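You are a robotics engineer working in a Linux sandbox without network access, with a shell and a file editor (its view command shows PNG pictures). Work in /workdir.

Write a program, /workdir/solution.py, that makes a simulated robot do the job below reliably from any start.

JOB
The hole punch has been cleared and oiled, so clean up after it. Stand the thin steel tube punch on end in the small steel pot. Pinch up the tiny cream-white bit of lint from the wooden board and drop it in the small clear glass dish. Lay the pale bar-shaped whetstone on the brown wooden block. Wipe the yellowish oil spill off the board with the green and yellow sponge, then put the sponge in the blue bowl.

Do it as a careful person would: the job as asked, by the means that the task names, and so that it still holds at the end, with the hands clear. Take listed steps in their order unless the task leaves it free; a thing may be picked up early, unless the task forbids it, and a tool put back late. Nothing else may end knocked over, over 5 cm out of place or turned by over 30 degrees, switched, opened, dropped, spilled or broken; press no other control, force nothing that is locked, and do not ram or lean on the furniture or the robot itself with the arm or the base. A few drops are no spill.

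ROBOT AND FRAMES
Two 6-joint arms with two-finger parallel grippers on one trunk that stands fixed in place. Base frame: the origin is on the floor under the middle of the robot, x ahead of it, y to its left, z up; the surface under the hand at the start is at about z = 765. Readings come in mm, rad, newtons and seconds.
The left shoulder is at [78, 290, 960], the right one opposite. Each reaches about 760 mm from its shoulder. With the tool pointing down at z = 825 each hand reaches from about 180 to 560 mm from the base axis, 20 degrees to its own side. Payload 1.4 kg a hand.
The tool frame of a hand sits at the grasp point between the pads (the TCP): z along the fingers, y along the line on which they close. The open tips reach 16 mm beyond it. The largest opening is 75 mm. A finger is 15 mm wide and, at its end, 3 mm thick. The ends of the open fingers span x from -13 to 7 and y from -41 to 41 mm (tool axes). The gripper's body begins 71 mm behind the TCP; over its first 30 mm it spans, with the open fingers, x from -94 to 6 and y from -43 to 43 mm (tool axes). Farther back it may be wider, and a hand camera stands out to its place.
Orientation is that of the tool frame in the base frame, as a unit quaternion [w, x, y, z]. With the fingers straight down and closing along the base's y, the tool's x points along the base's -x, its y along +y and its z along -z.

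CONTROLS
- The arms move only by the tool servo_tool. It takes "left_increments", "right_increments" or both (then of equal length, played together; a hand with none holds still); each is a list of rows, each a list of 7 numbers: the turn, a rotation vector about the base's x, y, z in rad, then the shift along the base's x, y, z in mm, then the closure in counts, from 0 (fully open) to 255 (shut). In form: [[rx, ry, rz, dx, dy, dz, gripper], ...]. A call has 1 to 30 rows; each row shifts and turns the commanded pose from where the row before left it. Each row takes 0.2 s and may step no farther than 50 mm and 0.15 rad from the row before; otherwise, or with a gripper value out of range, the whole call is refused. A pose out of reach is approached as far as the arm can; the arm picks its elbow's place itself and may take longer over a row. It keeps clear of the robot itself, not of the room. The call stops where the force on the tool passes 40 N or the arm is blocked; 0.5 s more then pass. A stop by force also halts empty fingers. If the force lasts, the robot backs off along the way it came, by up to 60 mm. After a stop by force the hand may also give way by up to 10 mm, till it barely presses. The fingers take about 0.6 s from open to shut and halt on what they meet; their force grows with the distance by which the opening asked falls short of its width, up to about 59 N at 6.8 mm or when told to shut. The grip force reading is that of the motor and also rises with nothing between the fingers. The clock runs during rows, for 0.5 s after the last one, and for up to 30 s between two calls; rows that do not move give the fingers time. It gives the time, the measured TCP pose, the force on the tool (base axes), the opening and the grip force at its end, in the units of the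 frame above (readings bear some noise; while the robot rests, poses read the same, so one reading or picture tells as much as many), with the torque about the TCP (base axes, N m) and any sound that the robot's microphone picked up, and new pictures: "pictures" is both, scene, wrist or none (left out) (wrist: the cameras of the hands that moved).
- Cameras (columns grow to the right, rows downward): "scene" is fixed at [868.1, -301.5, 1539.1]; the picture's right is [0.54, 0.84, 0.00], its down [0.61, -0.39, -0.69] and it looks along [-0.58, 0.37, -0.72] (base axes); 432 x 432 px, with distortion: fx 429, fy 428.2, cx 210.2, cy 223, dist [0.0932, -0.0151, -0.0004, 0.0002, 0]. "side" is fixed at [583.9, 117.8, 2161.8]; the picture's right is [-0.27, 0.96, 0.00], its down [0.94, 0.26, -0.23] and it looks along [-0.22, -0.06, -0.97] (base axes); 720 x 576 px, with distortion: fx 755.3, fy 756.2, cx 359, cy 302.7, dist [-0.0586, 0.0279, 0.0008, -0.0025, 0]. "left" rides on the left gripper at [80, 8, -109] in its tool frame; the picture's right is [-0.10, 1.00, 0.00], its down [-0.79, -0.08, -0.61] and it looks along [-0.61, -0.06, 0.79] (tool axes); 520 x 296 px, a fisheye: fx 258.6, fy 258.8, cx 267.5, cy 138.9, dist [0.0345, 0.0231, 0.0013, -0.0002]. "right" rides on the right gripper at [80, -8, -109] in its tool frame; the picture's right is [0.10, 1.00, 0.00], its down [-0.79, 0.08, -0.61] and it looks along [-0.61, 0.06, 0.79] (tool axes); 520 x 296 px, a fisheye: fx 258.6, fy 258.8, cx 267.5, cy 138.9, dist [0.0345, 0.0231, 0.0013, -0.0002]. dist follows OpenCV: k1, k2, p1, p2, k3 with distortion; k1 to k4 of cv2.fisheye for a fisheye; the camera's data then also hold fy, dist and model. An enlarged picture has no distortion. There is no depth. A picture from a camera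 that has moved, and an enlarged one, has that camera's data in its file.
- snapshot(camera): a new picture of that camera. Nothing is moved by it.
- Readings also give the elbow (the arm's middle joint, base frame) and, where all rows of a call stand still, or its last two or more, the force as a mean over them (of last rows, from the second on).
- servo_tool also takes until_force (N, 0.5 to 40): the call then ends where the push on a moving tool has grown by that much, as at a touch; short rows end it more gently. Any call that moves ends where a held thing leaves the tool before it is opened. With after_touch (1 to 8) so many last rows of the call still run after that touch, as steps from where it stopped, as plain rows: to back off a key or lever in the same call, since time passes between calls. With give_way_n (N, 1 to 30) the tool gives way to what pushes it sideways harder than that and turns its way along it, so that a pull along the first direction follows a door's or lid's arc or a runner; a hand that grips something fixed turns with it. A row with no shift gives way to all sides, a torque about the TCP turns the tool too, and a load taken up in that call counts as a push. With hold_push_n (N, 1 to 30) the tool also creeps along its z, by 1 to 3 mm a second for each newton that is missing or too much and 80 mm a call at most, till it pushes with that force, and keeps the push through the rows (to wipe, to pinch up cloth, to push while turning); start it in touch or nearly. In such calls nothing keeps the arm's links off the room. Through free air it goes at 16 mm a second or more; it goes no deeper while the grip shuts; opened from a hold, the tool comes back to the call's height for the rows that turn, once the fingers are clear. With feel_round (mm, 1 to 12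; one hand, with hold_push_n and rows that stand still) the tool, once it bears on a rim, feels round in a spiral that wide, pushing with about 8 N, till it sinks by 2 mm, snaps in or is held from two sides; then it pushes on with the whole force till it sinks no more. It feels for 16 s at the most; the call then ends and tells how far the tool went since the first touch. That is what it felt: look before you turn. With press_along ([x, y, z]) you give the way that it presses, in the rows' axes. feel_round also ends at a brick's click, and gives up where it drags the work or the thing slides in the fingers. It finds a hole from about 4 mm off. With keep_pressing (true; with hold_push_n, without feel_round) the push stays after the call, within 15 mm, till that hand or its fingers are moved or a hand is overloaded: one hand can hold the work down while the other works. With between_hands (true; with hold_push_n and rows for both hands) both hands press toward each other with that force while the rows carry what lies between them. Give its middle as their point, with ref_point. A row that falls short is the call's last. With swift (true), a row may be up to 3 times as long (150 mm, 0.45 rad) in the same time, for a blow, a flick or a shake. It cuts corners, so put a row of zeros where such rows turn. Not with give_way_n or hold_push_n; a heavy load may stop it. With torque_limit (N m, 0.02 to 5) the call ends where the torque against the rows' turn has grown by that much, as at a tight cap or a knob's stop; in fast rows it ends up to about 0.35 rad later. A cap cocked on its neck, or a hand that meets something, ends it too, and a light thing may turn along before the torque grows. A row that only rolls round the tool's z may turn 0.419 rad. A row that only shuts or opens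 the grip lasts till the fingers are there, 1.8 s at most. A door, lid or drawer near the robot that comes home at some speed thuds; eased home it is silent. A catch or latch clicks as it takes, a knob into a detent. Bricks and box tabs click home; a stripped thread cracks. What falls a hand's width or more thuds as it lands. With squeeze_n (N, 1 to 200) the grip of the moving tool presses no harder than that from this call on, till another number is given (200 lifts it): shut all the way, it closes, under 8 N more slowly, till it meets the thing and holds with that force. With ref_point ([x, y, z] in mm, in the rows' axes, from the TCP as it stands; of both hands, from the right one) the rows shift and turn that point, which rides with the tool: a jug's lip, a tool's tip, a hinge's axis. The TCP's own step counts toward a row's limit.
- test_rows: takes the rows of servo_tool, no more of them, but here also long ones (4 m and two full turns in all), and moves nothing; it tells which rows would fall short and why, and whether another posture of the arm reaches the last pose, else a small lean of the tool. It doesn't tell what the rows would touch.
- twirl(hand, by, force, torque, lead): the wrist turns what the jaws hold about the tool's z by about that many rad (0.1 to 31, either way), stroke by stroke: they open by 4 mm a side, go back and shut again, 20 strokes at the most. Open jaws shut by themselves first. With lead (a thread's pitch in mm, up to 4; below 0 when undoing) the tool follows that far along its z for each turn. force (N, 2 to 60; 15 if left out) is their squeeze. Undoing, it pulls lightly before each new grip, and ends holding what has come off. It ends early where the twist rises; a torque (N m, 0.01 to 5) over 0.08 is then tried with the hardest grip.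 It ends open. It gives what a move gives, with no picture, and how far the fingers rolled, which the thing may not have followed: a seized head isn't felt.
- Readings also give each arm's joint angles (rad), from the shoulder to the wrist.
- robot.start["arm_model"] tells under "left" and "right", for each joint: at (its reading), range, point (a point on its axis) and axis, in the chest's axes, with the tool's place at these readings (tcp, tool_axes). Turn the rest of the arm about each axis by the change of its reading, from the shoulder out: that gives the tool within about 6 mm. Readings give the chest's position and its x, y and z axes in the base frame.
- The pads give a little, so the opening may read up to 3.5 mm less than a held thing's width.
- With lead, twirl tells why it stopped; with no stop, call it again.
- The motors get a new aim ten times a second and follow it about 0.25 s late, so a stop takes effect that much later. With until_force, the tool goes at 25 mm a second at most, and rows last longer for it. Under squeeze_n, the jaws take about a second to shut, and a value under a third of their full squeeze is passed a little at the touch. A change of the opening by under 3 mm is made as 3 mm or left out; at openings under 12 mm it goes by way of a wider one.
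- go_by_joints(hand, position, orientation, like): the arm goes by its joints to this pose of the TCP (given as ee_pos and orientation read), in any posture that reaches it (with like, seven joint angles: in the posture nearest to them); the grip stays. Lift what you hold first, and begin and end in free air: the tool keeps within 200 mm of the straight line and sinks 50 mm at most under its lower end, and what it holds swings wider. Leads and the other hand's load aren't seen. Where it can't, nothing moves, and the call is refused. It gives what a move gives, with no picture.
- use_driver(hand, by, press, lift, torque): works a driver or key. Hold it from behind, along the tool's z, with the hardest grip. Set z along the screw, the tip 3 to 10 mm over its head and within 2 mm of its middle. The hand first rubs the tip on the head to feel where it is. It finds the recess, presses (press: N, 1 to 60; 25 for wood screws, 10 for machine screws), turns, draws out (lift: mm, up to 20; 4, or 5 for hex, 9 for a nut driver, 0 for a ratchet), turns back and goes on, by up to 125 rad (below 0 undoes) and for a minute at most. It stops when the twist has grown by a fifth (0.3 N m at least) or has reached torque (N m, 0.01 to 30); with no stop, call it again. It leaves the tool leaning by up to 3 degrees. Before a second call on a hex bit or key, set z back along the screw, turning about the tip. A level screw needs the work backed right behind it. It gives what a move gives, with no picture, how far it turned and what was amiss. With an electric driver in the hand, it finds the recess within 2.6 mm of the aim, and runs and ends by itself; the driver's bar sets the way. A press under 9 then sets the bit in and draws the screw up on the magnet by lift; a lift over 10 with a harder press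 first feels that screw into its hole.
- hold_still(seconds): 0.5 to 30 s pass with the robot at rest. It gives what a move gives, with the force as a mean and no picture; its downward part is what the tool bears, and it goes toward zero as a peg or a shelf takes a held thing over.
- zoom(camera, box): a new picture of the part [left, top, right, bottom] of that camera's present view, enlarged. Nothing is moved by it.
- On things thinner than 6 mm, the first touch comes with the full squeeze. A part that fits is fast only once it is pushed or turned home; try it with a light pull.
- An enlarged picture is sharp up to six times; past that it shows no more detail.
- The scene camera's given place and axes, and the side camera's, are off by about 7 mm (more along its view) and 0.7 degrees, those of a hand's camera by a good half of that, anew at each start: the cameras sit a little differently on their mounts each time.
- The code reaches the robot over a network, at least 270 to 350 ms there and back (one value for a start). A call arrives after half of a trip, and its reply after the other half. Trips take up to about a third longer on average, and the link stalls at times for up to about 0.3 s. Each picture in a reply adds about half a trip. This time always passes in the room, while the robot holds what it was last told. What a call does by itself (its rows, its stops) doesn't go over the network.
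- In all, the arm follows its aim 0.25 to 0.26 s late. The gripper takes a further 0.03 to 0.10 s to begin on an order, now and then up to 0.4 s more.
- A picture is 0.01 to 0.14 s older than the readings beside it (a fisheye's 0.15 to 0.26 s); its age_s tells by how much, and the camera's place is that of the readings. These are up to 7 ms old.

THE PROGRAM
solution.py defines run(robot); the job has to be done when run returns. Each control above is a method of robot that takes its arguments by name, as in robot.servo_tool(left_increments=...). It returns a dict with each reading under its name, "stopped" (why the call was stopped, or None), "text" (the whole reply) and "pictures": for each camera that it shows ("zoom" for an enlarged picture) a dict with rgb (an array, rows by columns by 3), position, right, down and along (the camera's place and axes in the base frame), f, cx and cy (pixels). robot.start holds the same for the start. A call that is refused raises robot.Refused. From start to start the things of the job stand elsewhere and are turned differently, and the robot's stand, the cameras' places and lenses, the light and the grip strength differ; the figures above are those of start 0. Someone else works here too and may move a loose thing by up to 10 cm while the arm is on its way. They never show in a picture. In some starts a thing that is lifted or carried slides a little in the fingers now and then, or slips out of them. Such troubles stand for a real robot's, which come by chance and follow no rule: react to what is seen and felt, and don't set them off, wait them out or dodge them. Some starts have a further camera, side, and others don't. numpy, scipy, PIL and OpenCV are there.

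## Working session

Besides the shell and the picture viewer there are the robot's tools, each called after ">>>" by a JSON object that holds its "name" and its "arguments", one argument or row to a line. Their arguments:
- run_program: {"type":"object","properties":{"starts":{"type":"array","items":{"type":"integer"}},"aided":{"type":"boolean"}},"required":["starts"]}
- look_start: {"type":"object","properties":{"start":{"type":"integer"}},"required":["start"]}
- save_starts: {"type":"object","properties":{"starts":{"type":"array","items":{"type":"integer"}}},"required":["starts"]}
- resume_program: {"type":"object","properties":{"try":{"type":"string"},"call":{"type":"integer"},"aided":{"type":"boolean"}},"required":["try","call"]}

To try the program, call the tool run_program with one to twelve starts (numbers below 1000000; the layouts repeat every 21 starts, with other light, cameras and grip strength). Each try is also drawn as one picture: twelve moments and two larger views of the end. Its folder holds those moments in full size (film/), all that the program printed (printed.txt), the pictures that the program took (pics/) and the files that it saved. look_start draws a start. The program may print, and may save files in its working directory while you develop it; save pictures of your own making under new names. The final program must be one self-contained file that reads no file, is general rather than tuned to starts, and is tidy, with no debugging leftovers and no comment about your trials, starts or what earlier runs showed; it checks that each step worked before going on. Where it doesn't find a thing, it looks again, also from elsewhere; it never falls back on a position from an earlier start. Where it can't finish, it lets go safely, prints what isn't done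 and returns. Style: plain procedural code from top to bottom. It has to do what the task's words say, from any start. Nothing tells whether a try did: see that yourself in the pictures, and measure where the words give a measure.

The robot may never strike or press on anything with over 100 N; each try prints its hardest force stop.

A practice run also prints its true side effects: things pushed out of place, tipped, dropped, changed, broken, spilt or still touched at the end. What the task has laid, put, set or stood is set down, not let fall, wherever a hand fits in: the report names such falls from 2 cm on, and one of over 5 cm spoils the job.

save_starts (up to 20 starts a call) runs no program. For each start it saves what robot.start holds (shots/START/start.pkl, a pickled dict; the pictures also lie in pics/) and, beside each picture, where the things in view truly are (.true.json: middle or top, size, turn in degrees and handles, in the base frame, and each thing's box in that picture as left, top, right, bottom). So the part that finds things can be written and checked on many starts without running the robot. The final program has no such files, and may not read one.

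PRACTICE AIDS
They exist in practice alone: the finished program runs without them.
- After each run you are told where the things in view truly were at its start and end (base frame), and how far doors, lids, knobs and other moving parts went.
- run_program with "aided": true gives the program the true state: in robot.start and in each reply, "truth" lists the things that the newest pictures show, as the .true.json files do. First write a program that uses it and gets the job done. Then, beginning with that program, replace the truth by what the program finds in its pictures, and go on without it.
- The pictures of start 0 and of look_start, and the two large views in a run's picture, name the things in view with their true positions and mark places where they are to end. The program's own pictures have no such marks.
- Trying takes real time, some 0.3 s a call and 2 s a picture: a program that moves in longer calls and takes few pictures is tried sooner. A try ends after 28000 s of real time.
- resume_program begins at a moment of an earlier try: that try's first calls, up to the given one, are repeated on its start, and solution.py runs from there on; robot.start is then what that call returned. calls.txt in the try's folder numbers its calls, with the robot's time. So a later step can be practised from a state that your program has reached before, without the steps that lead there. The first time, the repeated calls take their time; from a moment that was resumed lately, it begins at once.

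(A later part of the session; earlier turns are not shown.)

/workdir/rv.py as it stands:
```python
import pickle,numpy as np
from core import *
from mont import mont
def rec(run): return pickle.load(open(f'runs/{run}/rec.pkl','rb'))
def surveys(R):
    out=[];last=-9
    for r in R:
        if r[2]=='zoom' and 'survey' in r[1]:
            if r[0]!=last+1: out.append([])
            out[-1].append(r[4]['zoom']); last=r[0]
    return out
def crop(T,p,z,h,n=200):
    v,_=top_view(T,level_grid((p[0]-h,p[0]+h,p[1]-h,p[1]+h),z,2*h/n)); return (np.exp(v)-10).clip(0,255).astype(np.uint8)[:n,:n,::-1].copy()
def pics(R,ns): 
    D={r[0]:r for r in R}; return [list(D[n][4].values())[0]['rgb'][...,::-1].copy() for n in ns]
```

>>> {"name": "run_program", "arguments": {
  "starts": [409507,424859,440212,455564,470916,486268,501620,516972,532324,547677,563015,578370]
}}

```text
start 409507: the program ran to its end; ended at 406 s after 202 calls; force stops 0; side effects: none; picture: runs/062_start409507/film.png
truly, at the start (base frame, mm): fine hole punch middle [368.0, -240.0, 768.0], turned 64.0 degrees; tool pot middle [620.0, -232.0, 790.0], turned -127.0 degrees; glass dish middle [500.0, 13.0, 774.0], turned -90.0 degrees; whetstone middle [599.0, 130.0, 788.0], turned 0.0 degrees; burnishing block middle [558.0, -83.0, 776.0], turned -1.0 degrees; sponge middle [393.0, 244.0, 781.0]; water bowl middle [584.0, 285.0, 793.0], turned -47.0 degrees
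truly, at the end (base frame, mm): fine hole punch middle [638.0, -230.0, 808.0], turned 6.0 degrees; tool pot middle [620.0, -232.0, 790.0], turned -127.0 degrees; glass dish middle [500.0, 13.0, 774.0], turned -90.0 degrees; whetstone middle [556.0, -84.0, 809.0], turned -20.0 degrees; burnishing block middle [558.0, -83.0, 776.0], turned -1.0 degrees; sponge middle [586.0, 285.0, 797.0]; water bowl middle [584.0, 285.0, 793.0], turned -47.0 degrees; stitched belt middle [415.0, -470.0, 775.0], its own corners [[394.0, 16.0, 766.0], [350.0, -966.0, 770.0], [466.0, -743.0, 779.0], [429.0, -316.0, 766.0]], 100% lying open; belt blank middle [488.0, -565.0, 734.0], its own corners [[911.0, -564.0, 771.0], [273.0, -566.0, 758.0], [276.0, -485.0, 464.0], [912.0, -582.0, 772.0]], 100% lying open; belt blank middle [474.0, -607.0, 721.0], its own corners [[900.0, -584.0, 773.0], [240.0, -567.0, 418.0], [245.0, -618.0, 715.0], [470.0, -631.0, 779.0]], 100% lying open; belt blank middle [494.0, -557.0, 728.0], its own corners [[847.0, -530.0, 768.0], [247.0, -535.0, 436.0], [266.0, -583.0, 751.0], [936.0, -554.0, 770.0]], 100% lying open; belt blank middle [451.0, -648.0, 716.0], its own corners [[719.0, -498.0, 785.0], [224.0, -608.0, 366.0], [632.0, -718.0, 777.0], [700.0, -708.0, 778.0]], 99% lying open; belt blank middle [498.0, -621.0, 730.0], its own corners [[915.0, -594.0, 772.0], [232.0, -584.0, 436.0], [230.0, -634.0, 670.0], [400.0, -658.0, 782.0]], 100% lying open; belt blank middle [499.0, -584.0, 731.0], its own corners [[925.0, -572.0, 770.0], [276.0, -478.0, 482.0], [269.0, -577.0, 671.0], [808.0, -606.0, 767.0]], 100% lying open; belt blank middle [495.0, -591.0, 724.0], its own corners [[948.0, -605.0, 771.0], [260.0, -516.0, 409.0], [253.0, -532.0, 406.0], [587.0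, -618.0, 779.0]], 100% lying open; belt blank middle [506.0, -559.0, 737.0], its own corners [[919.0, -537.0, 766.0], [295.0, -509.0, 505.0], [295.0, -527.0, 502.0], [679.0, -574.0, 767.0]], 100% lying open
truly, parts that move: spark wheel turns from 0 (shut) to 360 (open) degrees: -0 at the start, -0 to -0 on the way, -0 at the end; gas lever slides from 0 (shut) to 3 (open) mm: -0 at the start, -0 to -0 on the way, -0 at the end
Setback with the stone: the block is not plain to see
All done.

start 424859: the program ran to its end; ended at 369 s after 197 calls; force stops 0; side effects: none; picture: runs/062_start424859/film.png
truly, at the start (base frame, mm): fine hole punch middle [318.0, -240.0, 768.0], turned 64.0 degrees; tool pot middle [516.0, -218.0, 790.0], turned -7.0 degrees; glass dish middle [450.0, 13.0, 774.0], turned -90.0 degrees; whetstone middle [549.0, 130.0, 788.0], turned 0.0 degrees; burnishing block middle [544.0, -94.0, 776.0], turned 12.0 degrees; sponge middle [354.0, 284.0, 781.0]; water bowl middle [503.0, 274.0, 793.0], turned -177.0 degrees; cobbler's hammer middle [451.0, -398.0, 778.0], turned 46.0 degrees; looped strap middle [559.0, -283.0, 773.0], its own corners [[210.0, -205.0, 763.0], [435.0, -581.0, 791.0], [716.0, -328.0, 765.0], [717.0, -163.0, 766.0]], 96% lying open; steel rule middle [534.0, 448.0, 762.0], turned 14.0 degrees
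truly, at the end (base frame, mm): fine hole punch middle [533.0, -214.0, 807.0], turned 8.0 degrees; tool pot middle [516.0, -218.0, 790.0], turned -7.0 degrees; bit of lint middle [451.0, 14.0, 773.0], turned -82.0 degrees; glass dish middle [450.0, 13.0, 774.0], turned -90.0 degrees; whetstone middle [545.0, -94.0, 809.0], turned -23.0 degrees; burnishing block middle [544.0, -94.0, 776.0], turned 12.0 degrees; sponge middle [503.0, 273.0, 800.0]; water bowl middle [503.0, 274.0, 793.0], turned -177.0 degrees; stitched belt middle [365.0, -470.0, 775.0], its own corners [[344.0, 16.0, 766.0], [300.0, -966.0, 770.0], [416.0, -743.0, 779.0], [379.0, -316.0, 766.0]], 100% lying open; belt blank middle [438.0, -565.0, 734.0], its own corners [[861.0, -564.0, 771.0], [223.0, -566.0, 758.0], [226.0, -485.0, 464.0], [862.0, -582.0, 772.0]], 100% lying open; belt blank middle [444.0, -557.0, 728.0], its own corners [[797.0, -530.0, 768.0], [197.0, -535.0, 436.0], [216.0, -583.0, 751.0], [886.0, -554.0, 770.0]], 100% lying open; belt blank middle [424.0, -607.0, 721.0], its own corners [[850.0, -584.0, 773.0], [190.0, -567.0, 418.0], [195.0, -618.0, 715.0], [420.0, -631.0, 779.0]], 100% lying open; belt blank middle [401.0, -648.0, 716.0], its own corners [[669.0, -498.0, 785.0], [174.0, -608.0, 366.0], [582.0, -718.0, 777.0], [650.0, -708.0, 778.0]], 99% lying open; belt blank middle [449.0, -584.0, 731.0], its own corners [[875.0, -572.0, 770.0], [226.0, -478.0, 482.0], [219.0, -577.0, 671.0], [758.0, -606.0, 767.0]], 100% lying open; belt blank middle [456.0, -559.0, 737.0], its own corners [[869.0, -537.0, 766.0], [245.0, -509.0, 505.0], [245.0, -527.0, 502.0], [629.0, -574.0, 767.0]], 100% lying open; belt blank middle [448.0, -621.0, 730.0], its own corners [[865.0, -594.0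, 772.0], [182.0, -584.0, 436.0], [180.0, -634.0, 670.0], [350.0, -658.0, 782.0]], 100% lying open
truly, parts that move: spark wheel turns from 0 (shut) to 360 (open) degrees: -0 at the start, -0 to -0 on the way, -0 at the end; gas lever slides from 0 (shut) to 3 (open) mm: -0 at the start, -0 to -0 on the way, -0 at the end
Setback with the sponge: the sponge left the fingers
All done.

start 440212: the program ran to its end; ended at 320 s after 162 calls; force stops 0; side effects: none; picture: runs/062_start440212/film.png
truly, at the start (base frame, mm): fine hole punch middle [368.0, -290.0, 768.0], turned 64.0 degrees; tool pot middle [516.0, -263.0, 791.0], turned -150.0 degrees; glass dish middle [500.0, -37.0, 774.0], turned -90.0 degrees; whetstone middle [599.0, 80.0, 788.0], turned 0.0 degrees; burnishing block middle [632.0, -100.0, 776.0], turned 20.0 degrees; sponge middle [429.0, 243.0, 781.0]; water bowl middle [601.0, 203.0, 793.0], turned 174.0 degrees
truly, at the end (base frame, mm): fine hole punch middle [539.0, -267.0, 807.0], turned -6.0 degrees; tool pot middle [524.0, -262.0, 791.0], turned -149.0 degrees; bit of lint middle [502.0, -37.0, 773.0], turned -85.0 degrees; glass dish middle [500.0, -37.0, 774.0], turned -90.0 degrees; whetstone middle [628.0, -99.0, 809.0], turned 18.0 degrees; burnishing block middle [632.0, -100.0, 776.0], turned 20.0 degrees; sponge middle [603.0, 203.0, 797.0]; water bowl middle [601.0, 203.0, 793.0], turned 174.0 degrees; stitched belt middle [415.0, -520.0, 775.0], its own corners [[394.0, -34.0, 766.0], [350.0, -1016.0, 770.0], [466.0, -793.0, 779.0], [430.0, -366.0, 766.0]], 100% lying open; belt blank middle [488.0, -615.0, 734.0], its own corners [[911.0, -613.0, 771.0], [273.0, -616.0, 758.0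], [276.0, -535.0, 464.0], [912.0, -631.0, 772.0]], 100% lying open; belt blank middle [494.0, -607.0, 728.0], its own corners [[848.0, -580.0, 768.0], [247.0, -585.0, 436.0], [266.0, -633.0, 751.0], [937.0, -604.0, 770.0]], 100% lying open; belt blank middle [474.0, -657.0, 721.0], its own corners [[900.0, -634.0, 773.0], [240.0, -617.0, 418.0], [245.0, -668.0, 715.0], [470.0, -681.0, 779.0]], 100% lying open; belt blank middle [509.0, -572.0, 726.0], its own corners [[627.0, -538.0, 781.0], [461.0, -604.0, 797.0], [289.0, -529.0, 424.0], [961.0, -578.0, 764.0]], 100% lying open; belt blank middle [506.0, -609.0, 737.0], its own corners [[919.0, -587.0, 766.0], [295.0, -559.0, 505.0], [295.0, -577.0, 502.0], [679.0, -624.0, 767.0]], 100% lying open; belt blank middle [451.0, -698.0, 716.0], its own corners [[719.0, -548.0, 785.0], [224.0, -658.0, 366.0], [632.0, -768.0, 777.0], [700.0, -757.0, 778.0]], 99% lying open; cobbler's hammer middle [501.0, -448.0, 778.0], turned 47.0 degrees
truly, parts that move: spark wheel turns from 0 (shut) to 360 (open) degrees: -0 at the start, -0 to -0 on the way, -0 at the end; gas lever slides from 0 (shut) to 3 (open) mm: -0 at the start, -0 to -0 on the way, -0 at the end
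All done.

start 455564: the program ran to its end; ended at 310 s after 142 calls; force stops 0; side effects: none; picture: runs/062_start455564/film.png
truly, at the start (base frame, mm): fine hole punch middle [368.0, -190.0, 768.0], turned 64.0 degrees; tool pot middle [650.0, -168.0, 790.0], turned 136.0 degrees; glass dish middle [500.0, 63.0, 774.0], turned -90.0 degrees; whetstone middle [599.0, 180.0, 788.0], turned 0.0 degrees; burnishing block middle [624.0, -33.0, 776.0], turned 163.0 degrees; sponge middle [369.0, 309.0, 781.0]; water bowl middle [580.0, 342.0, 793.0], turned -72.0 degrees; cobbler's hammer middle [501.0, -348.0, 778.0], turned 46.0 degrees
truly, at the end (base frame, mm): fine hole punch middle [666.0, -165.0, 806.0], turned 11.0 degrees; tool pot middle [650.0, -168.0, 790.0], turned 136.0 degrees; glass dish middle [500.0, 63.0, 774.0], turned -90.0 degrees; whetstone middle [625.0, -37.0, 809.0], turned -22.0 degrees; burnishing block middle [624.0, -33.0, 776.0], turned 163.0 degrees; sponge middle [581.0, 342.0, 801.0]; water bowl middle [580.0, 342.0, 793.0], turned -72.0 degrees; stitched belt middle [415.0, -420.0, 775.0], its own corners [[394.0, 66.0, 766.0], [350.0, -916.0, 770.0], [466.0, -693.0, 779.0], [429.0, -266.0, 766.0]], 100% lying open; belt blank middle [451.0, -598.0, 716.0], its own corners [[719.0, -448.0, 785.0], [224.0, -558.0, 366.0], [632.0, -668.0, 777.0], [700.0, -658.0, 778.0]], 99% lying open; belt blank middle [474.0, -557.0, 721.0], its own corners [[900.0, -534.0, 773.0], [240.0, -517.0, 418.0], [245.0, -568.0, 715.0], [470.0, -581.0, 779.0]], 100% lying open; belt blank middle [488.0, -515.0, 734.0], its own corners [[911.0, -514.0, 771.0], [273.0, -516.0, 758.0], [276.0, -435.0, 464.0], [912.0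, -532.0, 772.0]], 100% lying open; belt blank middle [494.0, -507.0, 728.0], its own corners [[847.0, -480.0, 768.0], [247.0, -485.0, 436.0], [266.0, -533.0, 751.0], [936.0, -504.0, 770.0]], 100% lying open; belt blank middle [498.0, -571.0, 730.0], its own corners [[915.0, -544.0, 772.0], [232.0, -534.0, 436.0], [230.0, -584.0, 670.0], [400.0, -608.0, 782.0]], 100% lying open; belt blank middle [487.0, -572.0, 720.0], its own corners [[920.0, -575.0, 769.0], [266.0, -452.0, 442.0], [345.0, -613.0, 772.0], [801.0, -607.0, 767.0]], 100% lying open; belt blank middle [485.0, -598.0, 721.0], its own corners [[911.0, -589.0, 770.0], [244.0, -517.0, 441.0], [243.0, -534.0, 436.0], [825.0, -630.0, 766.0]], 100% lying open; belt blank middle [495.0, -541.0, 724.0], its own corners [[948.0, -555.0, 771.0], [260.0, -466.0, 409.0], [253.0, -482.0, 406.0], [587.0, -568.0, 779.0]], 100% lying open
truly, parts that move: spark wheel turns from 0 (shut) to 360 (open) degrees: -0 at the start, -0 to -0 on the way, -0 at the end; gas lever slides from 0 (shut) to 3 (open) mm: -0 at the start, -0 to -0 on the way, -0 at the end
All done.

start 470916: the program ran to its end; ended at 330 s after 169 calls; force stops 0; side effects: none; picture: runs/062_start470916/film.png
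truly, at the start (base frame, mm): fine hole punch middle [368.0, -290.0, 768.0], turned 64.0 degrees; tool pot middle [605.0, -279.0, 790.0], turned 108.0 degrees; glass dish middle [500.0, -37.0, 774.0], turned -90.0 degrees; whetstone middle [599.0, 80.0, 788.0], turned 0.0 degrees; burnishing block middle [583.0, -142.0, 776.0], turned -92.0 degrees; sponge middle [356.0, 220.0, 781.0]; water bowl middle [561.0, 251.0, 793.0], turned -24.0 degrees; stitched belt middle [415.0, -520.0, 775.0], its own corners [[394.0, -34.0, 766.0], [350.0, -1016.0, 770.0], [466.0, -793.0, 779.0], [429.0, -366.0, 766.0]], 100% lying open; cobbler's hammer middle [501.0, -448.0, 778.0], turned 46.0 degrees; belt blank middle [488.0, -615.0, 734.0], its own corners [[911.0, -614.0, 771.0], [273.0, -616.0, 758.0], [276.0, -535.0, 464.0], [912.0, -632.0, 772.0]], 100% lying open; belt blank middle [494.0, -607.0, 728.0], its own corners [[847.0, -580.0, 768.0], [247.0, -585.0, 436.0], [266.0, -633.0, 751.0], [936.0, -604.0, 770.0]], 100% lying open; belt blank middle [509.0, -572.0, 726.0], its own corners [[627.0, -539.0, 781.0], [461.0, -604.0, 797.0], [289.0, -529.0, 424.0], [961.0, -578.0, 764.0]], 100% lying open; belt blank middle [506.0, -609.0, 737.0], its own corners [[919.0, -587.0, 766.0], [295.0, -559.0, 505.0], [295.0, -577.0, 502.0], [679.0, -624.0, 767.0]], 100% lying open; belt blank middle [500.0, -612.0, 722.0], its own corners [[941.0, -607.0, 768.0], [284.0, -499.0, 433.0], [284.0, -516.0, 427.0], [942.0, -624.0, 762.0]], 100% lying open; belt blank middle [499.0, -634.0, 731.0], its own corners [[925.0, -622.0, 770.0], [276.0, -528.0, 482.0], [269.0, -627.0, 671.0], [808.0, -656.0, 767.0]], 100% lying open; belt blank middle [474.0, -657.0, 721.0], its own corners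 [[900.0, -634.0, 773.0], [240.0, -617.0, 418.0], [245.0, -668.0, 715.0], [470.0, -681.0, 779.0]], 100% lying open
truly, at the end (base frame, mm): fine hole punch middle [622.0, -280.0, 808.0], turned 2.0 degrees; tool pot middle [605.0, -279.0, 790.0], turned 108.0 degrees; bit of lint middle [504.0, -36.0, 773.0], turned -82.0 degrees; glass dish middle [500.0, -37.0, 774.0], turned -89.0 degrees; whetstone middle [580.0, -141.0, 809.0], turned 17.0 degrees; burnishing block middle [583.0, -142.0, 776.0], turned -92.0 degrees; sponge middle [563.0, 250.0, 799.0]; water bowl middle [561.0, 251.0, 793.0], turned -24.0 degrees; stitched belt middle [415.0, -520.0, 775.0], its own corners [[394.0, -34.0, 766.0], [350.0, -1016.0, 770.0], [466.0, -793.0, 779.0], [429.0, -366.0, 766.0]], 100% lying open; belt blank middle [488.0, -615.0, 734.0], its own corners [[911.0, -614.0, 771.0], [273.0, -616.0, 758.0], [276.0, -535.0, 464.0], [912.0, -632.0, 772.0]], 100% lying open; belt blank middle [494.0, -607.0, 728.0], its own corners [[847.0, -580.0, 768.0], [247.0, -585.0, 436.0], [266.0, -633.0, 751.0], [936.0, -604.0, 770.0]], 100% lying open; brown paper middle [420.0, 751.0, 769.0], its own corners [[348.0, 810.0, 774.0], [388.0, 676.0, 780.0], [478.0, 687.0, 785.0], [463.0, 835.0, 774.0]], 100% lying open; belt blank middle [474.0, -657.0, 721.0], its own corners [[900.0, -634.0, 773.0], [240.0, -617.0, 418.0], [245.0, -668.0, 715.0], [470.0, -681.0, 779.0]], 100% lying open; belt blank middle [451.0, -698.0, 716.0], its own corners [[718.0, -548.0, 785.0], [224.0, -658.0, 366.0], [632.0, -768.0, 777.0], [700.0, -758.0, 778.0]], 99% lying open; belt blank middle [499.0, -634.0, 731.0], its own corners [[925.0, -622.0, 770.0], [276.0, -528.0, 482.0], [269.0, -627.0, 671.0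], [808.0, -656.0, 767.0]], 100% lying open; belt blank middle [506.0, -609.0, 737.0], its own corners [[919.0, -587.0, 766.0], [295.0, -559.0, 505.0], [295.0, -577.0, 502.0], [679.0, -624.0, 767.0]], 100% lying open
truly, parts that move: spark wheel turns from 0 (shut) to 360 (open) degrees: -0 at the start, -0 to -0 on the way, -0 at the end; gas lever slides from 0 (shut) to 3 (open) mm: -0 at the start, -0 to -0 on the way, -0 at the end
All done.

start 486268: the program ran to its end; ended at 368 s after 195 calls; force stops 0; side effects: none; picture: runs/062_start486268/film.png
truly, at the start (base frame, mm): fine hole punch middle [368.0, -190.0, 768.0], turned 64.0 degrees; tool pot middle [635.0, -185.0, 790.0], turned 13.0 degrees; glass dish middle [500.0, 63.0, 774.0], turned -90.0 degrees; whetstone middle [599.0, 180.0, 788.0], turned 0.0 degrees; burnishing block middle [601.0, -35.0, 776.0], turned -105.0 degrees; sponge middle [350.0, 361.0, 781.0]; water bowl middle [603.0, 348.0, 793.0], turned 19.0 degrees; cobbler's hammer middle [501.0, -348.0, 778.0], turned 46.0 degrees; looped strap middle [609.0, -233.0, 773.0], its own corners [[260.0, -155.0, 763.0], [485.0, -531.0, 791.0], [766.0, -278.0, 765.0], [767.0, -113.0, 766.0]], 96% lying open; steel rule middle [584.0, 498.0, 762.0], turned 14.0 degrees
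truly, at the end (base frame, mm): fine hole punch middle [653.0, -185.0, 808.0], turned 9.0 degrees; tool pot middle [635.0, -185.0, 790.0], turned 13.0 degrees; glass dish middle [500.0, 63.0, 774.0], turned -90.0 degrees; whetstone middle [605.0, -37.0, 809.0], turned -15.0 degrees; burnishing block middle [601.0, -35.0, 776.0], turned -105.0 degrees; sponge middle [605.0, 348.0, 797.0]; water bowl middle [603.0, 348.0, 793.0], turned 19.0 degrees; stitched belt middle [415.0, -420.0, 775.0], its own corners [[394.0, 66.0, 766.0], [350.0, -916.0, 770.0], [466.0, -693.0, 779.0], [429.0, -266.0, 766.0]], 100% lying open; belt blank middle [451.0, -598.0, 716.0], its own corners [[719.0, -448.0, 785.0], [224.0, -558.0, 366.0], [632.0, -668.0, 777.0], [700.0, -658.0, 778.0]], 99% lying open; belt blank middle [474.0, -557.0, 721.0], its own corners [[900.0, -534.0, 773.0], [240.0, -517.0, 418.0], [245.0, -568.0, 715.0], [470.0, -581.0, 779.0]], 100% lying open; belt blank middle [488.0, -515.0, 734.0], its own corners [[911.0, -514.0, 771.0], [273.0, -516.0, 758.0], [276.0, -435.0, 464.0], [912.0, -532.0, 772.0]], 100% lying open; belt blank middle [494.0, -507.0, 728.0], its own corners [[847.0, -480.0, 768.0], [247.0, -485.0, 436.0], [266.0, -533.0, 751.0], [936.0, -504.0, 770.0]], 100% lying open; belt blank middle [498.0, -571.0, 730.0], its own corners [[915.0, -544.0, 772.0], [232.0, -534.0, 436.0], [230.0, -584.0, 670.0], [400.0, -608.0, 782.0]], 100% lying open; belt blank middle [487.0, -572.0, 720.0], its own corners [[920.0, -575.0, 769.0], [266.0, -452.0, 442.0], [345.0, -613.0, 772.0], [801.0, -607.0, 767.0]], 100% lying open; belt blank middle [485.0, -598.0, 721.0], its own corners [[911.0, -589.0, 770.0], [244.0, -517.0, 441.0], [243.0, -534.0, 436.0], [825.0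, -630.0, 766.0]], 100% lying open; belt blank middle [495.0, -541.0, 724.0], its own corners [[948.0, -555.0, 771.0], [260.0, -466.0, 409.0], [253.0, -482.0, 406.0], [587.0, -568.0, 779.0]], 100% lying open
truly, parts that move: spark wheel turns from 0 (shut) to 360 (open) degrees: -0 at the start, -0 to -0 on the way, -0 at the end; gas lever slides from 0 (shut) to 3 (open) mm: -0 at the start, -0 to -0 on the way, -0 at the end
All done.

start 501620: the program ran to its end; ended at 319 s after 143 calls; force stops 0; side effects: none; picture: runs/062_start501620/film.png
truly, at the start (base frame, mm): fine hole punch middle [318.0, -290.0, 768.0], turned 64.0 degrees; tool pot middle [513.0, -260.0, 790.0], turned -23.0 degrees; glass dish middle [450.0, -37.0, 774.0], turned -90.0 degrees; whetstone middle [549.0, 80.0, 788.0], turned 0.0 degrees; burnishing block middle [514.0, -146.0, 776.0], turned 26.0 degrees; sponge middle [305.0, 262.0, 781.0]; water bowl middle [482.0, 255.0, 793.0], turned 140.0 degrees; looped strap middle [559.0, -333.0, 773.0], its own corners [[210.0, -255.0, 763.0], [435.0, -631.0, 791.0], [716.0, -378.0, 765.0], [717.0, -213.0, 766.0]], 96% lying open; cobbler's hammer middle [451.0, -448.0, 778.0], turned 46.0 degrees; steel rule middle [534.0, 398.0, 762.0], turned 14.0 degrees; oily skewer middle [670.0, -100.0, 766.0], turned -90.0 degrees
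truly, at the end (base frame, mm): fine hole punch middle [530.0, -260.0, 807.0], turned 5.0 degrees; tool pot middle [513.0, -260.0, 790.0], turned -23.0 degrees; bit of lint middle [455.0, -39.0, 773.0], turned -87.0 degrees; glass dish middle [450.0, -37.0, 774.0], turned -90.0 degrees; whetstone middle [512.0, -143.0, 809.0], turned 17.0 degrees; burnishing block middle [514.0, -146.0, 776.0], turned 26.0 degrees; sponge middle [482.0, 254.0, 801.0]; water bowl middle [482.0, 255.0, 793.0], turned 140.0 degrees; stitched belt middle [365.0, -520.0, 775.0], its own corners [[344.0, -34.0, 766.0], [300.0, -1016.0, 770.0], [416.0, -793.0, 779.0], [379.0, -366.0, 766.0]], 100% lying open; brown paper middle [370.0, 751.0, 769.0], its own corners [[298.0, 810.0, 774.0], [338.0, 676.0, 780.0], [428.0, 687.0, 785.0], [413.0, 835.0, 774.0]], 100% lying open; belt blank middle [438.0, -615.0, 734.0], its own corners [[861.0, -614.0, 771.0], [223.0, -616.0, 758.0], [226.0, -535.0, 464.0], [862.0, -632.0, 772.0]], 100% lying open; belt blank middle [444.0, -607.0, 728.0], its own corners [[797.0, -580.0, 768.0], [197.0, -585.0, 436.0], [216.0, -633.0, 751.0], [886.0, -604.0, 770.0]], 100% lying open; cobbler's hammer middle [451.0, -448.0, 778.0], turned 46.0 degrees; belt blank middle [424.0, -657.0, 721.0], its own corners [[850.0, -634.0, 773.0], [190.0, -617.0, 418.0], [195.0, -668.0, 715.0], [420.0, -681.0, 779.0]], 100% lying open; belt blank middle [459.0, -572.0, 726.0], its own corners [[577.0, -539.0, 781.0], [411.0, -604.0, 797.0], [239.0, -529.0, 424.0], [911.0, -578.0, 764.0]], 100% lying open; belt blank middle [456.0, -609.0, 737.0], its own corners [[869.0, -587.0, 766.0], [245.0, -559.0, 505.0], [245.0, -577.0, 502.0], [629.0, -624.0, 767.0]], 100% lying open
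truly, parts that move: spark wheel turns from 0 (shut) to 360 (open) degrees: -0 at the start, -0 to -0 on the way, -0 at the end; gas lever slides from 0 (shut) to 3 (open) mm: -0 at the start, -0 to -0 on the way, -0 at the end
All done.

start 516972: the program ran to its end; ended at 393 s after 211 calls; force stops 0; side effects: none; picture: runs/062_start516972/film.png
truly, at the start (base frame, mm): fine hole punch middle [368.0, -190.0, 768.0], turned 64.0 degrees; tool pot middle [514.0, -166.0, 790.0], turned -131.0 degrees; glass dish middle [500.0, 63.0, 774.0], turned -90.0 degrees; whetstone middle [599.0, 180.0, 788.0], turned 0.0 degrees; burnishing block middle [645.0, -24.0, 776.0], turned -111.0 degrees; sponge middle [423.0, 372.0, 781.0]; water bowl middle [608.0, 382.0, 793.0], turned 180.0 degrees; cobbler's hammer middle [501.0, -348.0, 778.0], turned 46.0 degrees; looped strap middle [609.0, -233.0, 773.0], its own corners [[260.0, -155.0, 763.0], [485.0, -531.0, 791.0], [766.0, -278.0, 765.0], [767.0, -113.0, 766.0]], 96% lying open
truly, at the end (base frame, mm): fine hole punch middle [531.0, -162.0, 808.0], turned 19.0 degrees; tool pot middle [514.0, -166.0, 790.0], turned -131.0 degrees; glass dish middle [500.0, 63.0, 774.0], turned -90.0 degrees; whetstone middle [646.0, -24.0, 809.0], turned -33.0 degrees; burnishing block middle [645.0, -24.0, 776.0], turned -111.0 degrees; sponge middle [610.0, 381.0, 797.0]; water bowl middle [608.0, 382.0, 793.0], turned 180.0 degrees; stitched belt middle [415.0, -420.0, 775.0], its own corners [[394.0, 66.0, 766.0], [350.0, -916.0, 770.0], [466.0, -693.0, 779.0], [429.0, -266.0, 766.0]], 100% lying open; belt blank middle [451.0, -598.0, 716.0], its own corners [[719.0, -448.0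, 785.0], [224.0, -558.0, 366.0], [632.0, -668.0, 777.0], [700.0, -658.0, 778.0]], 99% lying open; belt blank middle [474.0, -557.0, 721.0], its own corners [[900.0, -534.0, 773.0], [240.0, -517.0, 418.0], [245.0, -568.0, 715.0], [470.0, -581.0, 779.0]], 100% lying open; belt blank middle [488.0, -515.0, 734.0], its own corners [[911.0, -514.0, 771.0], [273.0, -516.0, 758.0], [276.0, -435.0, 464.0], [912.0, -532.0, 772.0]], 100% lying open; belt blank middle [494.0, -507.0, 728.0], its own corners [[847.0, -480.0, 768.0], [247.0, -485.0, 436.0], [266.0, -533.0, 751.0], [936.0, -504.0, 770.0]], 100% lying open; belt blank middle [498.0, -571.0, 730.0], its own corners [[915.0, -544.0, 772.0], [232.0, -534.0, 436.0], [230.0, -584.0, 670.0], [400.0, -608.0, 782.0]], 100% lying open; belt blank middle [487.0, -572.0, 720.0], its own corners [[920.0, -575.0, 769.0], [266.0, -452.0, 442.0], [345.0, -613.0, 772.0], [801.0, -607.0, 767.0]], 100% lying open; belt blank middle [485.0, -598.0, 721.0], its own corners [[911.0, -589.0, 770.0], [244.0, -517.0, 441.0], [243.0, -534.0, 436.0], [825.0, -630.0, 766.0]], 100% lying open; belt blank middle [495.0, -541.0, 724.0], its own corners [[948.0, -555.0, 771.0], [260.0, -466.0, 409.0], [253.0, -482.0, 406.0], [587.0, -568.0, 779.0]], 100% lying open
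truly, parts that move: spark wheel turns from 0 (shut) to 360 (open) degrees: -0 at the start, -0 to -0 on the way, -0 at the end; gas lever slides from 0 (shut) to 3 (open) mm: -0 at the start, -0 to -0 on the way, -0 at the end
All done.

start 532324: the program ran to its end; ended at 308 s after 144 calls; force stops 0; side effects: none; picture: runs/062_start532324/film.png
truly, at the start (base frame, mm): fine hole punch middle [318.0, -190.0, 768.0], turned 64.0 degrees; tool pot middle [514.0, -164.0, 790.0], turned 108.0 degrees; glass dish middle [450.0, 63.0, 774.0], turned -90.0 degrees; whetstone middle [549.0, 180.0, 788.0], turned 0.0 degrees; burnishing block middle [505.0, -43.0, 776.0], turned -99.0 degrees; sponge middle [411.0, 395.0, 781.0]; water bowl middle [554.0, 297.0, 793.0], turned 174.0 degrees; cobbler's hammer middle [451.0, -348.0, 778.0], turned 46.0 degrees; looped strap middle [559.0, -233.0, 773.0], its own corners [[210.0, -155.0, 763.0], [435.0, -531.0, 791.0], [716.0, -278.0, 765.0], [717.0, -113.0, 766.0]], 96% lying open; steel rule middle [534.0, 498.0, 762.0], turned 14.0 degrees; lighter middle [670.0, 350.0, 770.0], turned -90.0 degrees; leather scrap middle [690.0, 260.0, 766.0], turned -90.0 degrees
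truly, at the end (base frame, mm): fine hole punch middle [531.0, -160.0, 808.0], turned 19.0 degrees; tool pot middle [514.0, -164.0, 790.0], turned 108.0 degrees; bit of lint middle [453.0, 63.0, 773.0], turned -75.0 degrees; glass dish middle [450.0, 63.0, 774.0], turned -89.0 degrees; whetstone middle [502.0, -36.0, 809.0], turned -20.0 degrees; burnishing block middle [505.0, -43.0, 776.0], turned -99.0 degrees; sponge middle [555.0, 296.0, 800.0]; water bowl middle [554.0, 297.0, 793.0], turned 174.0 degrees; stitched belt middle [365.0, -420.0, 775.0], its own corners [[344.0, 66.0, 766.0], [300.0, -916.0, 770.0], [416.0, -693.0, 779.0], [379.0, -266.0, 766.0]], 100% lying open; belt blank middle [401.0, -598.0, 716.0], its own corners [[669.0, -448.0, 785.0], [174.0, -558.0, 366.0], [582.0, -668.0, 777.0], [650.0, -658.0, 778.0]], 99% lying open; belt blank middle [424.0, -557.0, 721.0], its own corners [[850.0, -534.0, 773.0], [190.0, -517.0, 418.0], [195.0, -568.0, 715.0], [420.0, -581.0, 779.0]], 100% lying open; belt blank middle [438.0, -515.0, 734.0], its own corners [[861.0, -514.0, 771.0], [223.0, -516.0, 758.0], [226.0, -435.0, 464.0], [862.0, -532.0, 772.0]], 100% lying open; belt blank middle [448.0, -571.0, 730.0], its own corners [[865.0, -544.0, 772.0], [182.0, -534.0, 436.0], [180.0, -584.0, 670.0], [350.0, -608.0, 782.0]], 100% lying open; belt blank middle [444.0, -507.0, 728.0], its own corners [[797.0, -480.0, 768.0], [197.0, -485.0, 436.0], [216.0, -533.0, 751.0], [886.0, -504.0, 770.0]], 100% lying open; belt blank middle [437.0, -572.0, 720.0], its own corners [[870.0, -575.0, 769.0], [216.0, -452.0, 442.0], [295.0, -613.0, 772.0], [751.0, -607.0, 767.0]], 100% lying open; belt blank middle [435.0, -598.0, 721.0], its own corners [[861.0, -589.0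, 770.0], [194.0, -517.0, 441.0], [193.0, -534.0, 436.0], [775.0, -630.0, 766.0]], 100% lying open
truly, parts that move: spark wheel turns from 0 (shut) to 360 (open) degrees: -0 at the start, -0 to -0 on the way, -0 at the end; gas lever slides from 0 (shut) to 3 (open) mm: -0 at the start, -0 to -0 on the way, -0 at the end
All done.

start 547677: the program ran to its end; ended at 382 s after 168 calls; force stops 0; side effects: none; picture: runs/062_start547677/film.png
truly, at the start (base frame, mm): fine hole punch middle [368.0, -240.0, 768.0], turned 64.0 degrees; tool pot middle [511.0, -217.0, 790.0], turned -17.0 degrees; glass dish middle [500.0, 13.0, 774.0], turned -90.0 degrees; whetstone middle [599.0, 130.0, 788.0], turned 0.0 degrees; burnishing block middle [636.0, -95.0, 776.0], turned -9.0 degrees; sponge middle [326.0, 261.0, 781.0]; water bowl middle [570.0, 236.0, 793.0], turned -178.0 degrees; stitched belt middle [415.0, -470.0, 775.0], its own corners [[394.0, 16.0, 766.0], [350.0, -966.0, 770.0], [466.0, -743.0, 779.0], [429.0, -316.0, 766.0]], 100% lying open; cobbler's hammer middle [501.0, -398.0, 778.0], turned 46.0 degrees; belt blank middle [488.0, -565.0, 734.0], its own corners [[911.0, -564.0, 771.0], [273.0, -566.0, 758.0], [276.0, -485.0, 464.0], [912.0, -582.0, 772.0]], 100% lying open; belt blank middle [494.0, -557.0, 728.0], its own corners [[847.0, -530.0, 768.0], [247.0, -535.0, 436.0], [266.0, -583.0, 751.0], [936.0, -554.0, 770.0]], 100% lying open; belt blank middle [506.0, -559.0, 737.0], its own corners [[919.0, -537.0, 766.0], [295.0, -509.0, 505.0], [295.0, -527.0, 502.0], [679.0, -574.0, 767.0]], 100% lying open; belt blank middle [509.0, -522.0, 726.0], its own corners [[627.0, -489.0, 781.0], [461.0,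 -554.0, 797.0], [289.0, -479.0, 424.0], [961.0, -528.0, 764.0]], 100% lying open; belt blank middle [474.0, -607.0, 721.0], its own corners [[900.0, -584.0, 773.0], [240.0, -567.0, 418.0], [245.0, -618.0, 715.0], [470.0, -631.0, 779.0]], 100% lying open; belt blank middle [499.0, -584.0, 731.0], its own corners [[925.0, -572.0, 770.0], [276.0, -478.0, 482.0], [269.0, -577.0, 671.0], [808.0, -606.0, 767.0]], 100% lying open; belt blank middle [500.0, -562.0, 722.0], its own corners [[941.0, -557.0, 768.0], [284.0, -449.0, 433.0], [284.0, -466.0, 427.0], [942.0, -574.0, 762.0]], 100% lying open
truly, at the end (base frame, mm): fine hole punch middle [528.0, -210.0, 808.0], turned 15.0 degrees; tool pot middle [511.0, -217.0, 790.0], turned -17.0 degrees; bit of lint middle [502.0, 14.0, 773.0], turned -72.0 degrees; glass dish middle [500.0, 13.0, 774.0], turned -90.0 degrees; whetstone middle [633.0, -92.0, 809.0], turned -36.0 degrees; burnishing block middle [636.0, -95.0, 776.0], turned -9.0 degrees; sponge middle [569.0, 246.0, 799.0]; water bowl middle [567.0, 246.0, 793.0], turned 174.0 degrees; stitched belt middle [415.0, -470.0, 775.0], its own corners [[394.0, 16.0, 766.0], [350.0, -966.0, 770.0], [466.0, -743.0, 779.0], [429.0, -316.0, 766.0]], 100% lying open; belt blank middle [488.0, -565.0, 734.0], its own corners [[911.0, -564.0, 771.0], [273.0, -566.0, 758.0], [276.0, -485.0, 464.0], [912.0, -582.0, 772.0]], 100% lying open; belt blank middle [474.0, -607.0, 721.0], its own corners [[900.0, -584.0, 773.0], [240.0, -567.0, 418.0], [245.0, -618.0, 715.0], [470.0, -631.0, 779.0]], 100% lying open; belt blank middle [494.0, -557.0, 728.0], its own corners [[847.0, -530.0, 768.0], [247.0, -535.0, 436.0], [266.0, -583.0, 751.0], [936.0, -554.0, 770.0]], 100%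 lying open; belt blank middle [451.0, -648.0, 716.0], its own corners [[719.0, -498.0, 785.0], [224.0, -608.0, 366.0], [632.0, -718.0, 777.0], [700.0, -708.0, 778.0]], 99% lying open; belt blank middle [498.0, -621.0, 730.0], its own corners [[915.0, -594.0, 772.0], [232.0, -584.0, 436.0], [230.0, -634.0, 670.0], [400.0, -658.0, 782.0]], 100% lying open; belt blank middle [499.0, -584.0, 731.0], its own corners [[925.0, -572.0, 770.0], [276.0, -478.0, 482.0], [269.0, -577.0, 671.0], [808.0, -606.0, 767.0]], 100% lying open; belt blank middle [495.0, -591.0, 724.0], its own corners [[948.0, -605.0, 771.0], [260.0, -516.0, 409.0], [253.0, -532.0, 406.0], [587.0, -618.0, 779.0]], 100% lying open
Setback with the stone: the fingers do not go down beside the stone
All done.

start 563015: the program ran to its end; ended at 311 s after 142 calls; force stops 0; side effects: none; picture: runs/062_start563015/film.png
truly, at the start (base frame, mm): fine hole punch middle [268.0, -290.0, 768.0], turned 64.0 degrees; tool pot middle [431.0, -184.0, 790.0], turned -89.0 degrees; glass dish middle [400.0, -37.0, 774.0], turned -90.0 degrees; whetstone middle [499.0, 80.0, 788.0], turned 0.0 degrees; burnishing block middle [570.0, -139.0, 776.0], turned -77.0 degrees; sponge middle [314.0, 246.0, 781.0]; water bowl middle [490.0, 227.0, 793.0], turned 142.0 degrees; steel rule middle [484.0, 398.0, 762.0], turned 14.0 degrees; lighter middle [620.0, 250.0, 770.0], turned -90.0 degrees; leather scrap middle [640.0, 160.0, 766.0], turned -90.0 degrees; looped strap middle [509.0, -333.0, 773.0], its own corners [[160.0, -255.0, 763.0], [385.0, -631.0, 791.0], [666.0, -378.0, 765.0], [667.0, -213.0, 766.0]], 96% lying open; oily skewer middle [620.0, -100.0, 766.0], turned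 -90.0 degrees; scrap of card middle [583.0, 384.0, 760.0], its own corners [[519.0, 390.0, 760.0], [524.0, 358.0, 760.0], [648.0, 377.0, 760.0], [643.0, 410.0, 760.0]], 100% lying open; cobbler's hammer middle [401.0, -448.0, 778.0], turned 46.0 degrees; short skewer middle [650.0, 0.0, 766.0], turned -90.0 degrees
truly, at the end (base frame, mm): fine hole punch middle [448.0, -180.0, 807.0], turned 14.0 degrees; tool pot middle [431.0, -184.0, 790.0], turned -89.0 degrees; bit of lint middle [401.0, -39.0, 773.0], turned -85.0 degrees; glass dish middle [400.0, -37.0, 774.0], turned -90.0 degrees; whetstone middle [571.0, -136.0, 809.0], turned -42.0 degrees; burnishing block middle [570.0, -139.0, 776.0], turned -77.0 degrees; sponge middle [490.0, 227.0, 802.0]; water bowl middle [490.0, 227.0, 793.0], turned 142.0 degrees; stitched belt middle [315.0, -520.0, 775.0], its own corners [[294.0, -34.0, 766.0], [250.0, -1016.0, 770.0], [366.0, -793.0, 779.0], [329.0, -366.0, 766.0]], 100% lying open; cobbler's hammer middle [401.0, -448.0, 778.0], turned 46.0 degrees; belt blank middle [388.0, -615.0, 734.0], its own corners [[811.0, -614.0, 771.0], [173.0, -616.0, 758.0], [176.0, -535.0, 464.0], [812.0, -632.0, 772.0]], 100% lying open; belt blank middle [394.0, -607.0, 728.0], its own corners [[747.0, -580.0, 768.0], [147.0, -585.0, 436.0], [166.0, -633.0, 751.0], [836.0, -604.0, 770.0]], 100% lying open; brown paper middle [320.0, 751.0, 769.0], its own corners [[248.0, 810.0, 774.0], [288.0, 676.0, 780.0], [378.0, 687.0, 785.0], [363.0, 835.0, 774.0]], 100% lying open; belt blank middle [409.0, -572.0, 726.0], its own corners [[527.0, -539.0, 781.0], [361.0, -604.0, 797.0], [189.0, -529.0, 424.0], [861.0, -578.0, 764.0]], 100% lying open; belt blank middle [406.0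, -609.0, 737.0], its own corners [[819.0, -587.0, 766.0], [195.0, -559.0, 505.0], [195.0, -577.0, 502.0], [579.0, -624.0, 767.0]], 100% lying open; belt blank middle [399.0, -634.0, 731.0], its own corners [[825.0, -622.0, 770.0], [176.0, -528.0, 482.0], [169.0, -627.0, 671.0], [708.0, -656.0, 767.0]], 100% lying open
truly, parts that move: gas lever slides from 0 (shut) to 3 (open) mm: -0 at the start, -0 to -0 on the way, -0 at the end; spark wheel turns from 0 (shut) to 360 (open) degrees: -0 at the start, -0 to -0 on the way, -0 at the end
All done.

start 578370: the program ran to its end; ended at 362 s after 192 calls; force stops 0; side effects: none; picture: runs/062_start578370/film.png
truly, at the start (base frame, mm): fine hole punch middle [368.0, -290.0, 768.0], turned 64.0 degrees; tool pot middle [611.0, -232.0, 793.0], turned -69.0 degrees; glass dish middle [500.0, -37.0, 774.0], turned -90.0 degrees; whetstone middle [599.0, 80.0, 788.0], turned 0.0 degrees; burnishing block middle [613.0, -115.0, 776.0], turned -144.0 degrees; sponge middle [352.0, 279.0, 781.0]; water bowl middle [598.0, 275.0, 793.0], turned -159.0 degrees
truly, at the end (base frame, mm): fine hole punch middle [635.0, -238.0, 808.0], turned -39.0 degrees; tool pot middle [614.0, -232.0, 793.0], turned -68.0 degrees; bit of lint middle [509.0, -41.0, 773.0], turned -84.0 degrees; glass dish middle [500.0, -37.0, 774.0], turned -90.0 degrees; whetstone middle [614.0, -111.0, 809.0], turned 27.0 degrees; burnishing block middle [613.0, -115.0, 776.0], turned -144.0 degrees; sponge middle [599.0, 274.0, 797.0]; water bowl middle [598.0, 275.0, 793.0], turned -159.0 degrees; stitched belt middle [415.0, -520.0, 775.0], its own corners [[394.0, -34.0, 766.0], [350.0, -1016.0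, 770.0], [466.0, -793.0, 779.0], [430.0, -366.0, 766.0]], 100% lying open; belt blank middle [488.0, -615.0, 734.0], its own corners [[911.0, -613.0, 771.0], [273.0, -616.0, 758.0], [276.0, -535.0, 464.0], [912.0, -631.0, 772.0]], 100% lying open; brown paper middle [420.0, 751.0, 769.0], its own corners [[348.0, 811.0, 774.0], [388.0, 676.0, 780.0], [478.0, 687.0, 785.0], [463.0, 835.0, 774.0]], 100% lying open; belt blank middle [494.0, -607.0, 728.0], its own corners [[848.0, -580.0, 768.0], [247.0, -585.0, 436.0], [266.0, -633.0, 751.0], [937.0, -604.0, 770.0]], 100% lying open; belt blank middle [474.0, -657.0, 721.0], its own corners [[900.0, -634.0, 773.0], [240.0, -617.0, 418.0], [245.0, -668.0, 715.0], [470.0, -681.0, 779.0]], 100% lying open; belt blank middle [451.0, -698.0, 716.0], its own corners [[719.0, -548.0, 785.0], [224.0, -658.0, 366.0], [632.0, -768.0, 777.0], [700.0, -757.0, 778.0]], 99% lying open; belt blank middle [509.0, -572.0, 726.0], its own corners [[627.0, -538.0, 781.0], [461.0, -604.0, 797.0], [289.0, -529.0, 424.0], [961.0, -578.0, 764.0]], 100% lying open; belt blank middle [506.0, -609.0, 737.0], its own corners [[919.0, -587.0, 766.0], [295.0, -559.0, 505.0], [295.0, -577.0, 502.0], [679.0, -624.0, 767.0]], 100% lying open
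truly, parts that move: gas lever slides from 0 (shut) to 3 (open) mm: -0 at the start, -0 to -0 on the way, -0 at the end; spark wheel turns from 0 (shut) to 360 (open) degrees: -0 at the start, -0 to -0 on the way, -0 at the end
All done.
```

```bash
cd /workdir; cat fin2.py; python fin2.py 062_start409507 062_start424859 062_start440212 062_start455564 062_start470916 062_start486268; cp v/a.png v/f1.png; python fin2.py 062_start501620 062_start516972 062_start532324 062_start547677 062_start563015 062_start578370; cp v/a.png v/f2.png
```

```text
# surveys of a run without the shim, from its pics folder
import glob,json,os
from rv import *
def load(p):
    d=json.load(open(p)); c={k:(np.array(v) if isinstance(v,list) else v) for k,v in d.items()}
    c['rgb']=cv2.imread(p[:-5]+'.png')[...,::-1].copy(); return c
def surveys2(run):
    Z=sorted(glob.glob(f'runs/{run}/pics/*_zoom.json'),key=lambda p:int(os.path.basename(p).split('_')[0]))
    K=[tuple(json.load(open(p))[k] for k in('f','cx','cy')) for p in Z]
    starts=[i for i,k in enumerate(K) if k==K[0]]; n=1
    while all(i+n<len(K) and K[i+n]==K[n] for i in starts): n+=1
    return [(os.path.basename(Z[i])[:3],Z[i:i+n]) for i in starts]
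if __name__=='__main__':
    import sys
    rows=[]
    for run in sys.argv[1:]:
        S=surveys2(run); A=[load(p) for p in S[0][1]]; B=[load(p) for p in S[-1][1]]
        job=SimpleNamespace(edges=board_edges(A),things={})
        for n in ('bowl','sponge','block','pot','stone','dish','oil'):
            t=find(job,n,without_others(job,A,list(job.things)),None,700,0,0.2)
            if t: job.things[n]=t
        T=job.things
        ims=[crop(B,T['pot'].top,815,50,130),crop(B,T['dish'].top,775,45,130),crop(B,T['block'].top,800,125,130),crop(A,T['oil'].top,765,85,130),crop(B,T['oil'].top,765,85,130),crop(B,T['bowl'].top,810,90,130)]
        cv2.putText(ims[0],run[9:],(3,125),0,0.5,(0,255,255),1); rows.append(np.hstack(ims))
    rows+=[rows[0]*0]*(len(rows)%2); h=len(rows)//2
    cv2.imwrite('v/a.png',np.hstack([np.vstack(rows[:h]),np.vstack(rows[h:])]))
```

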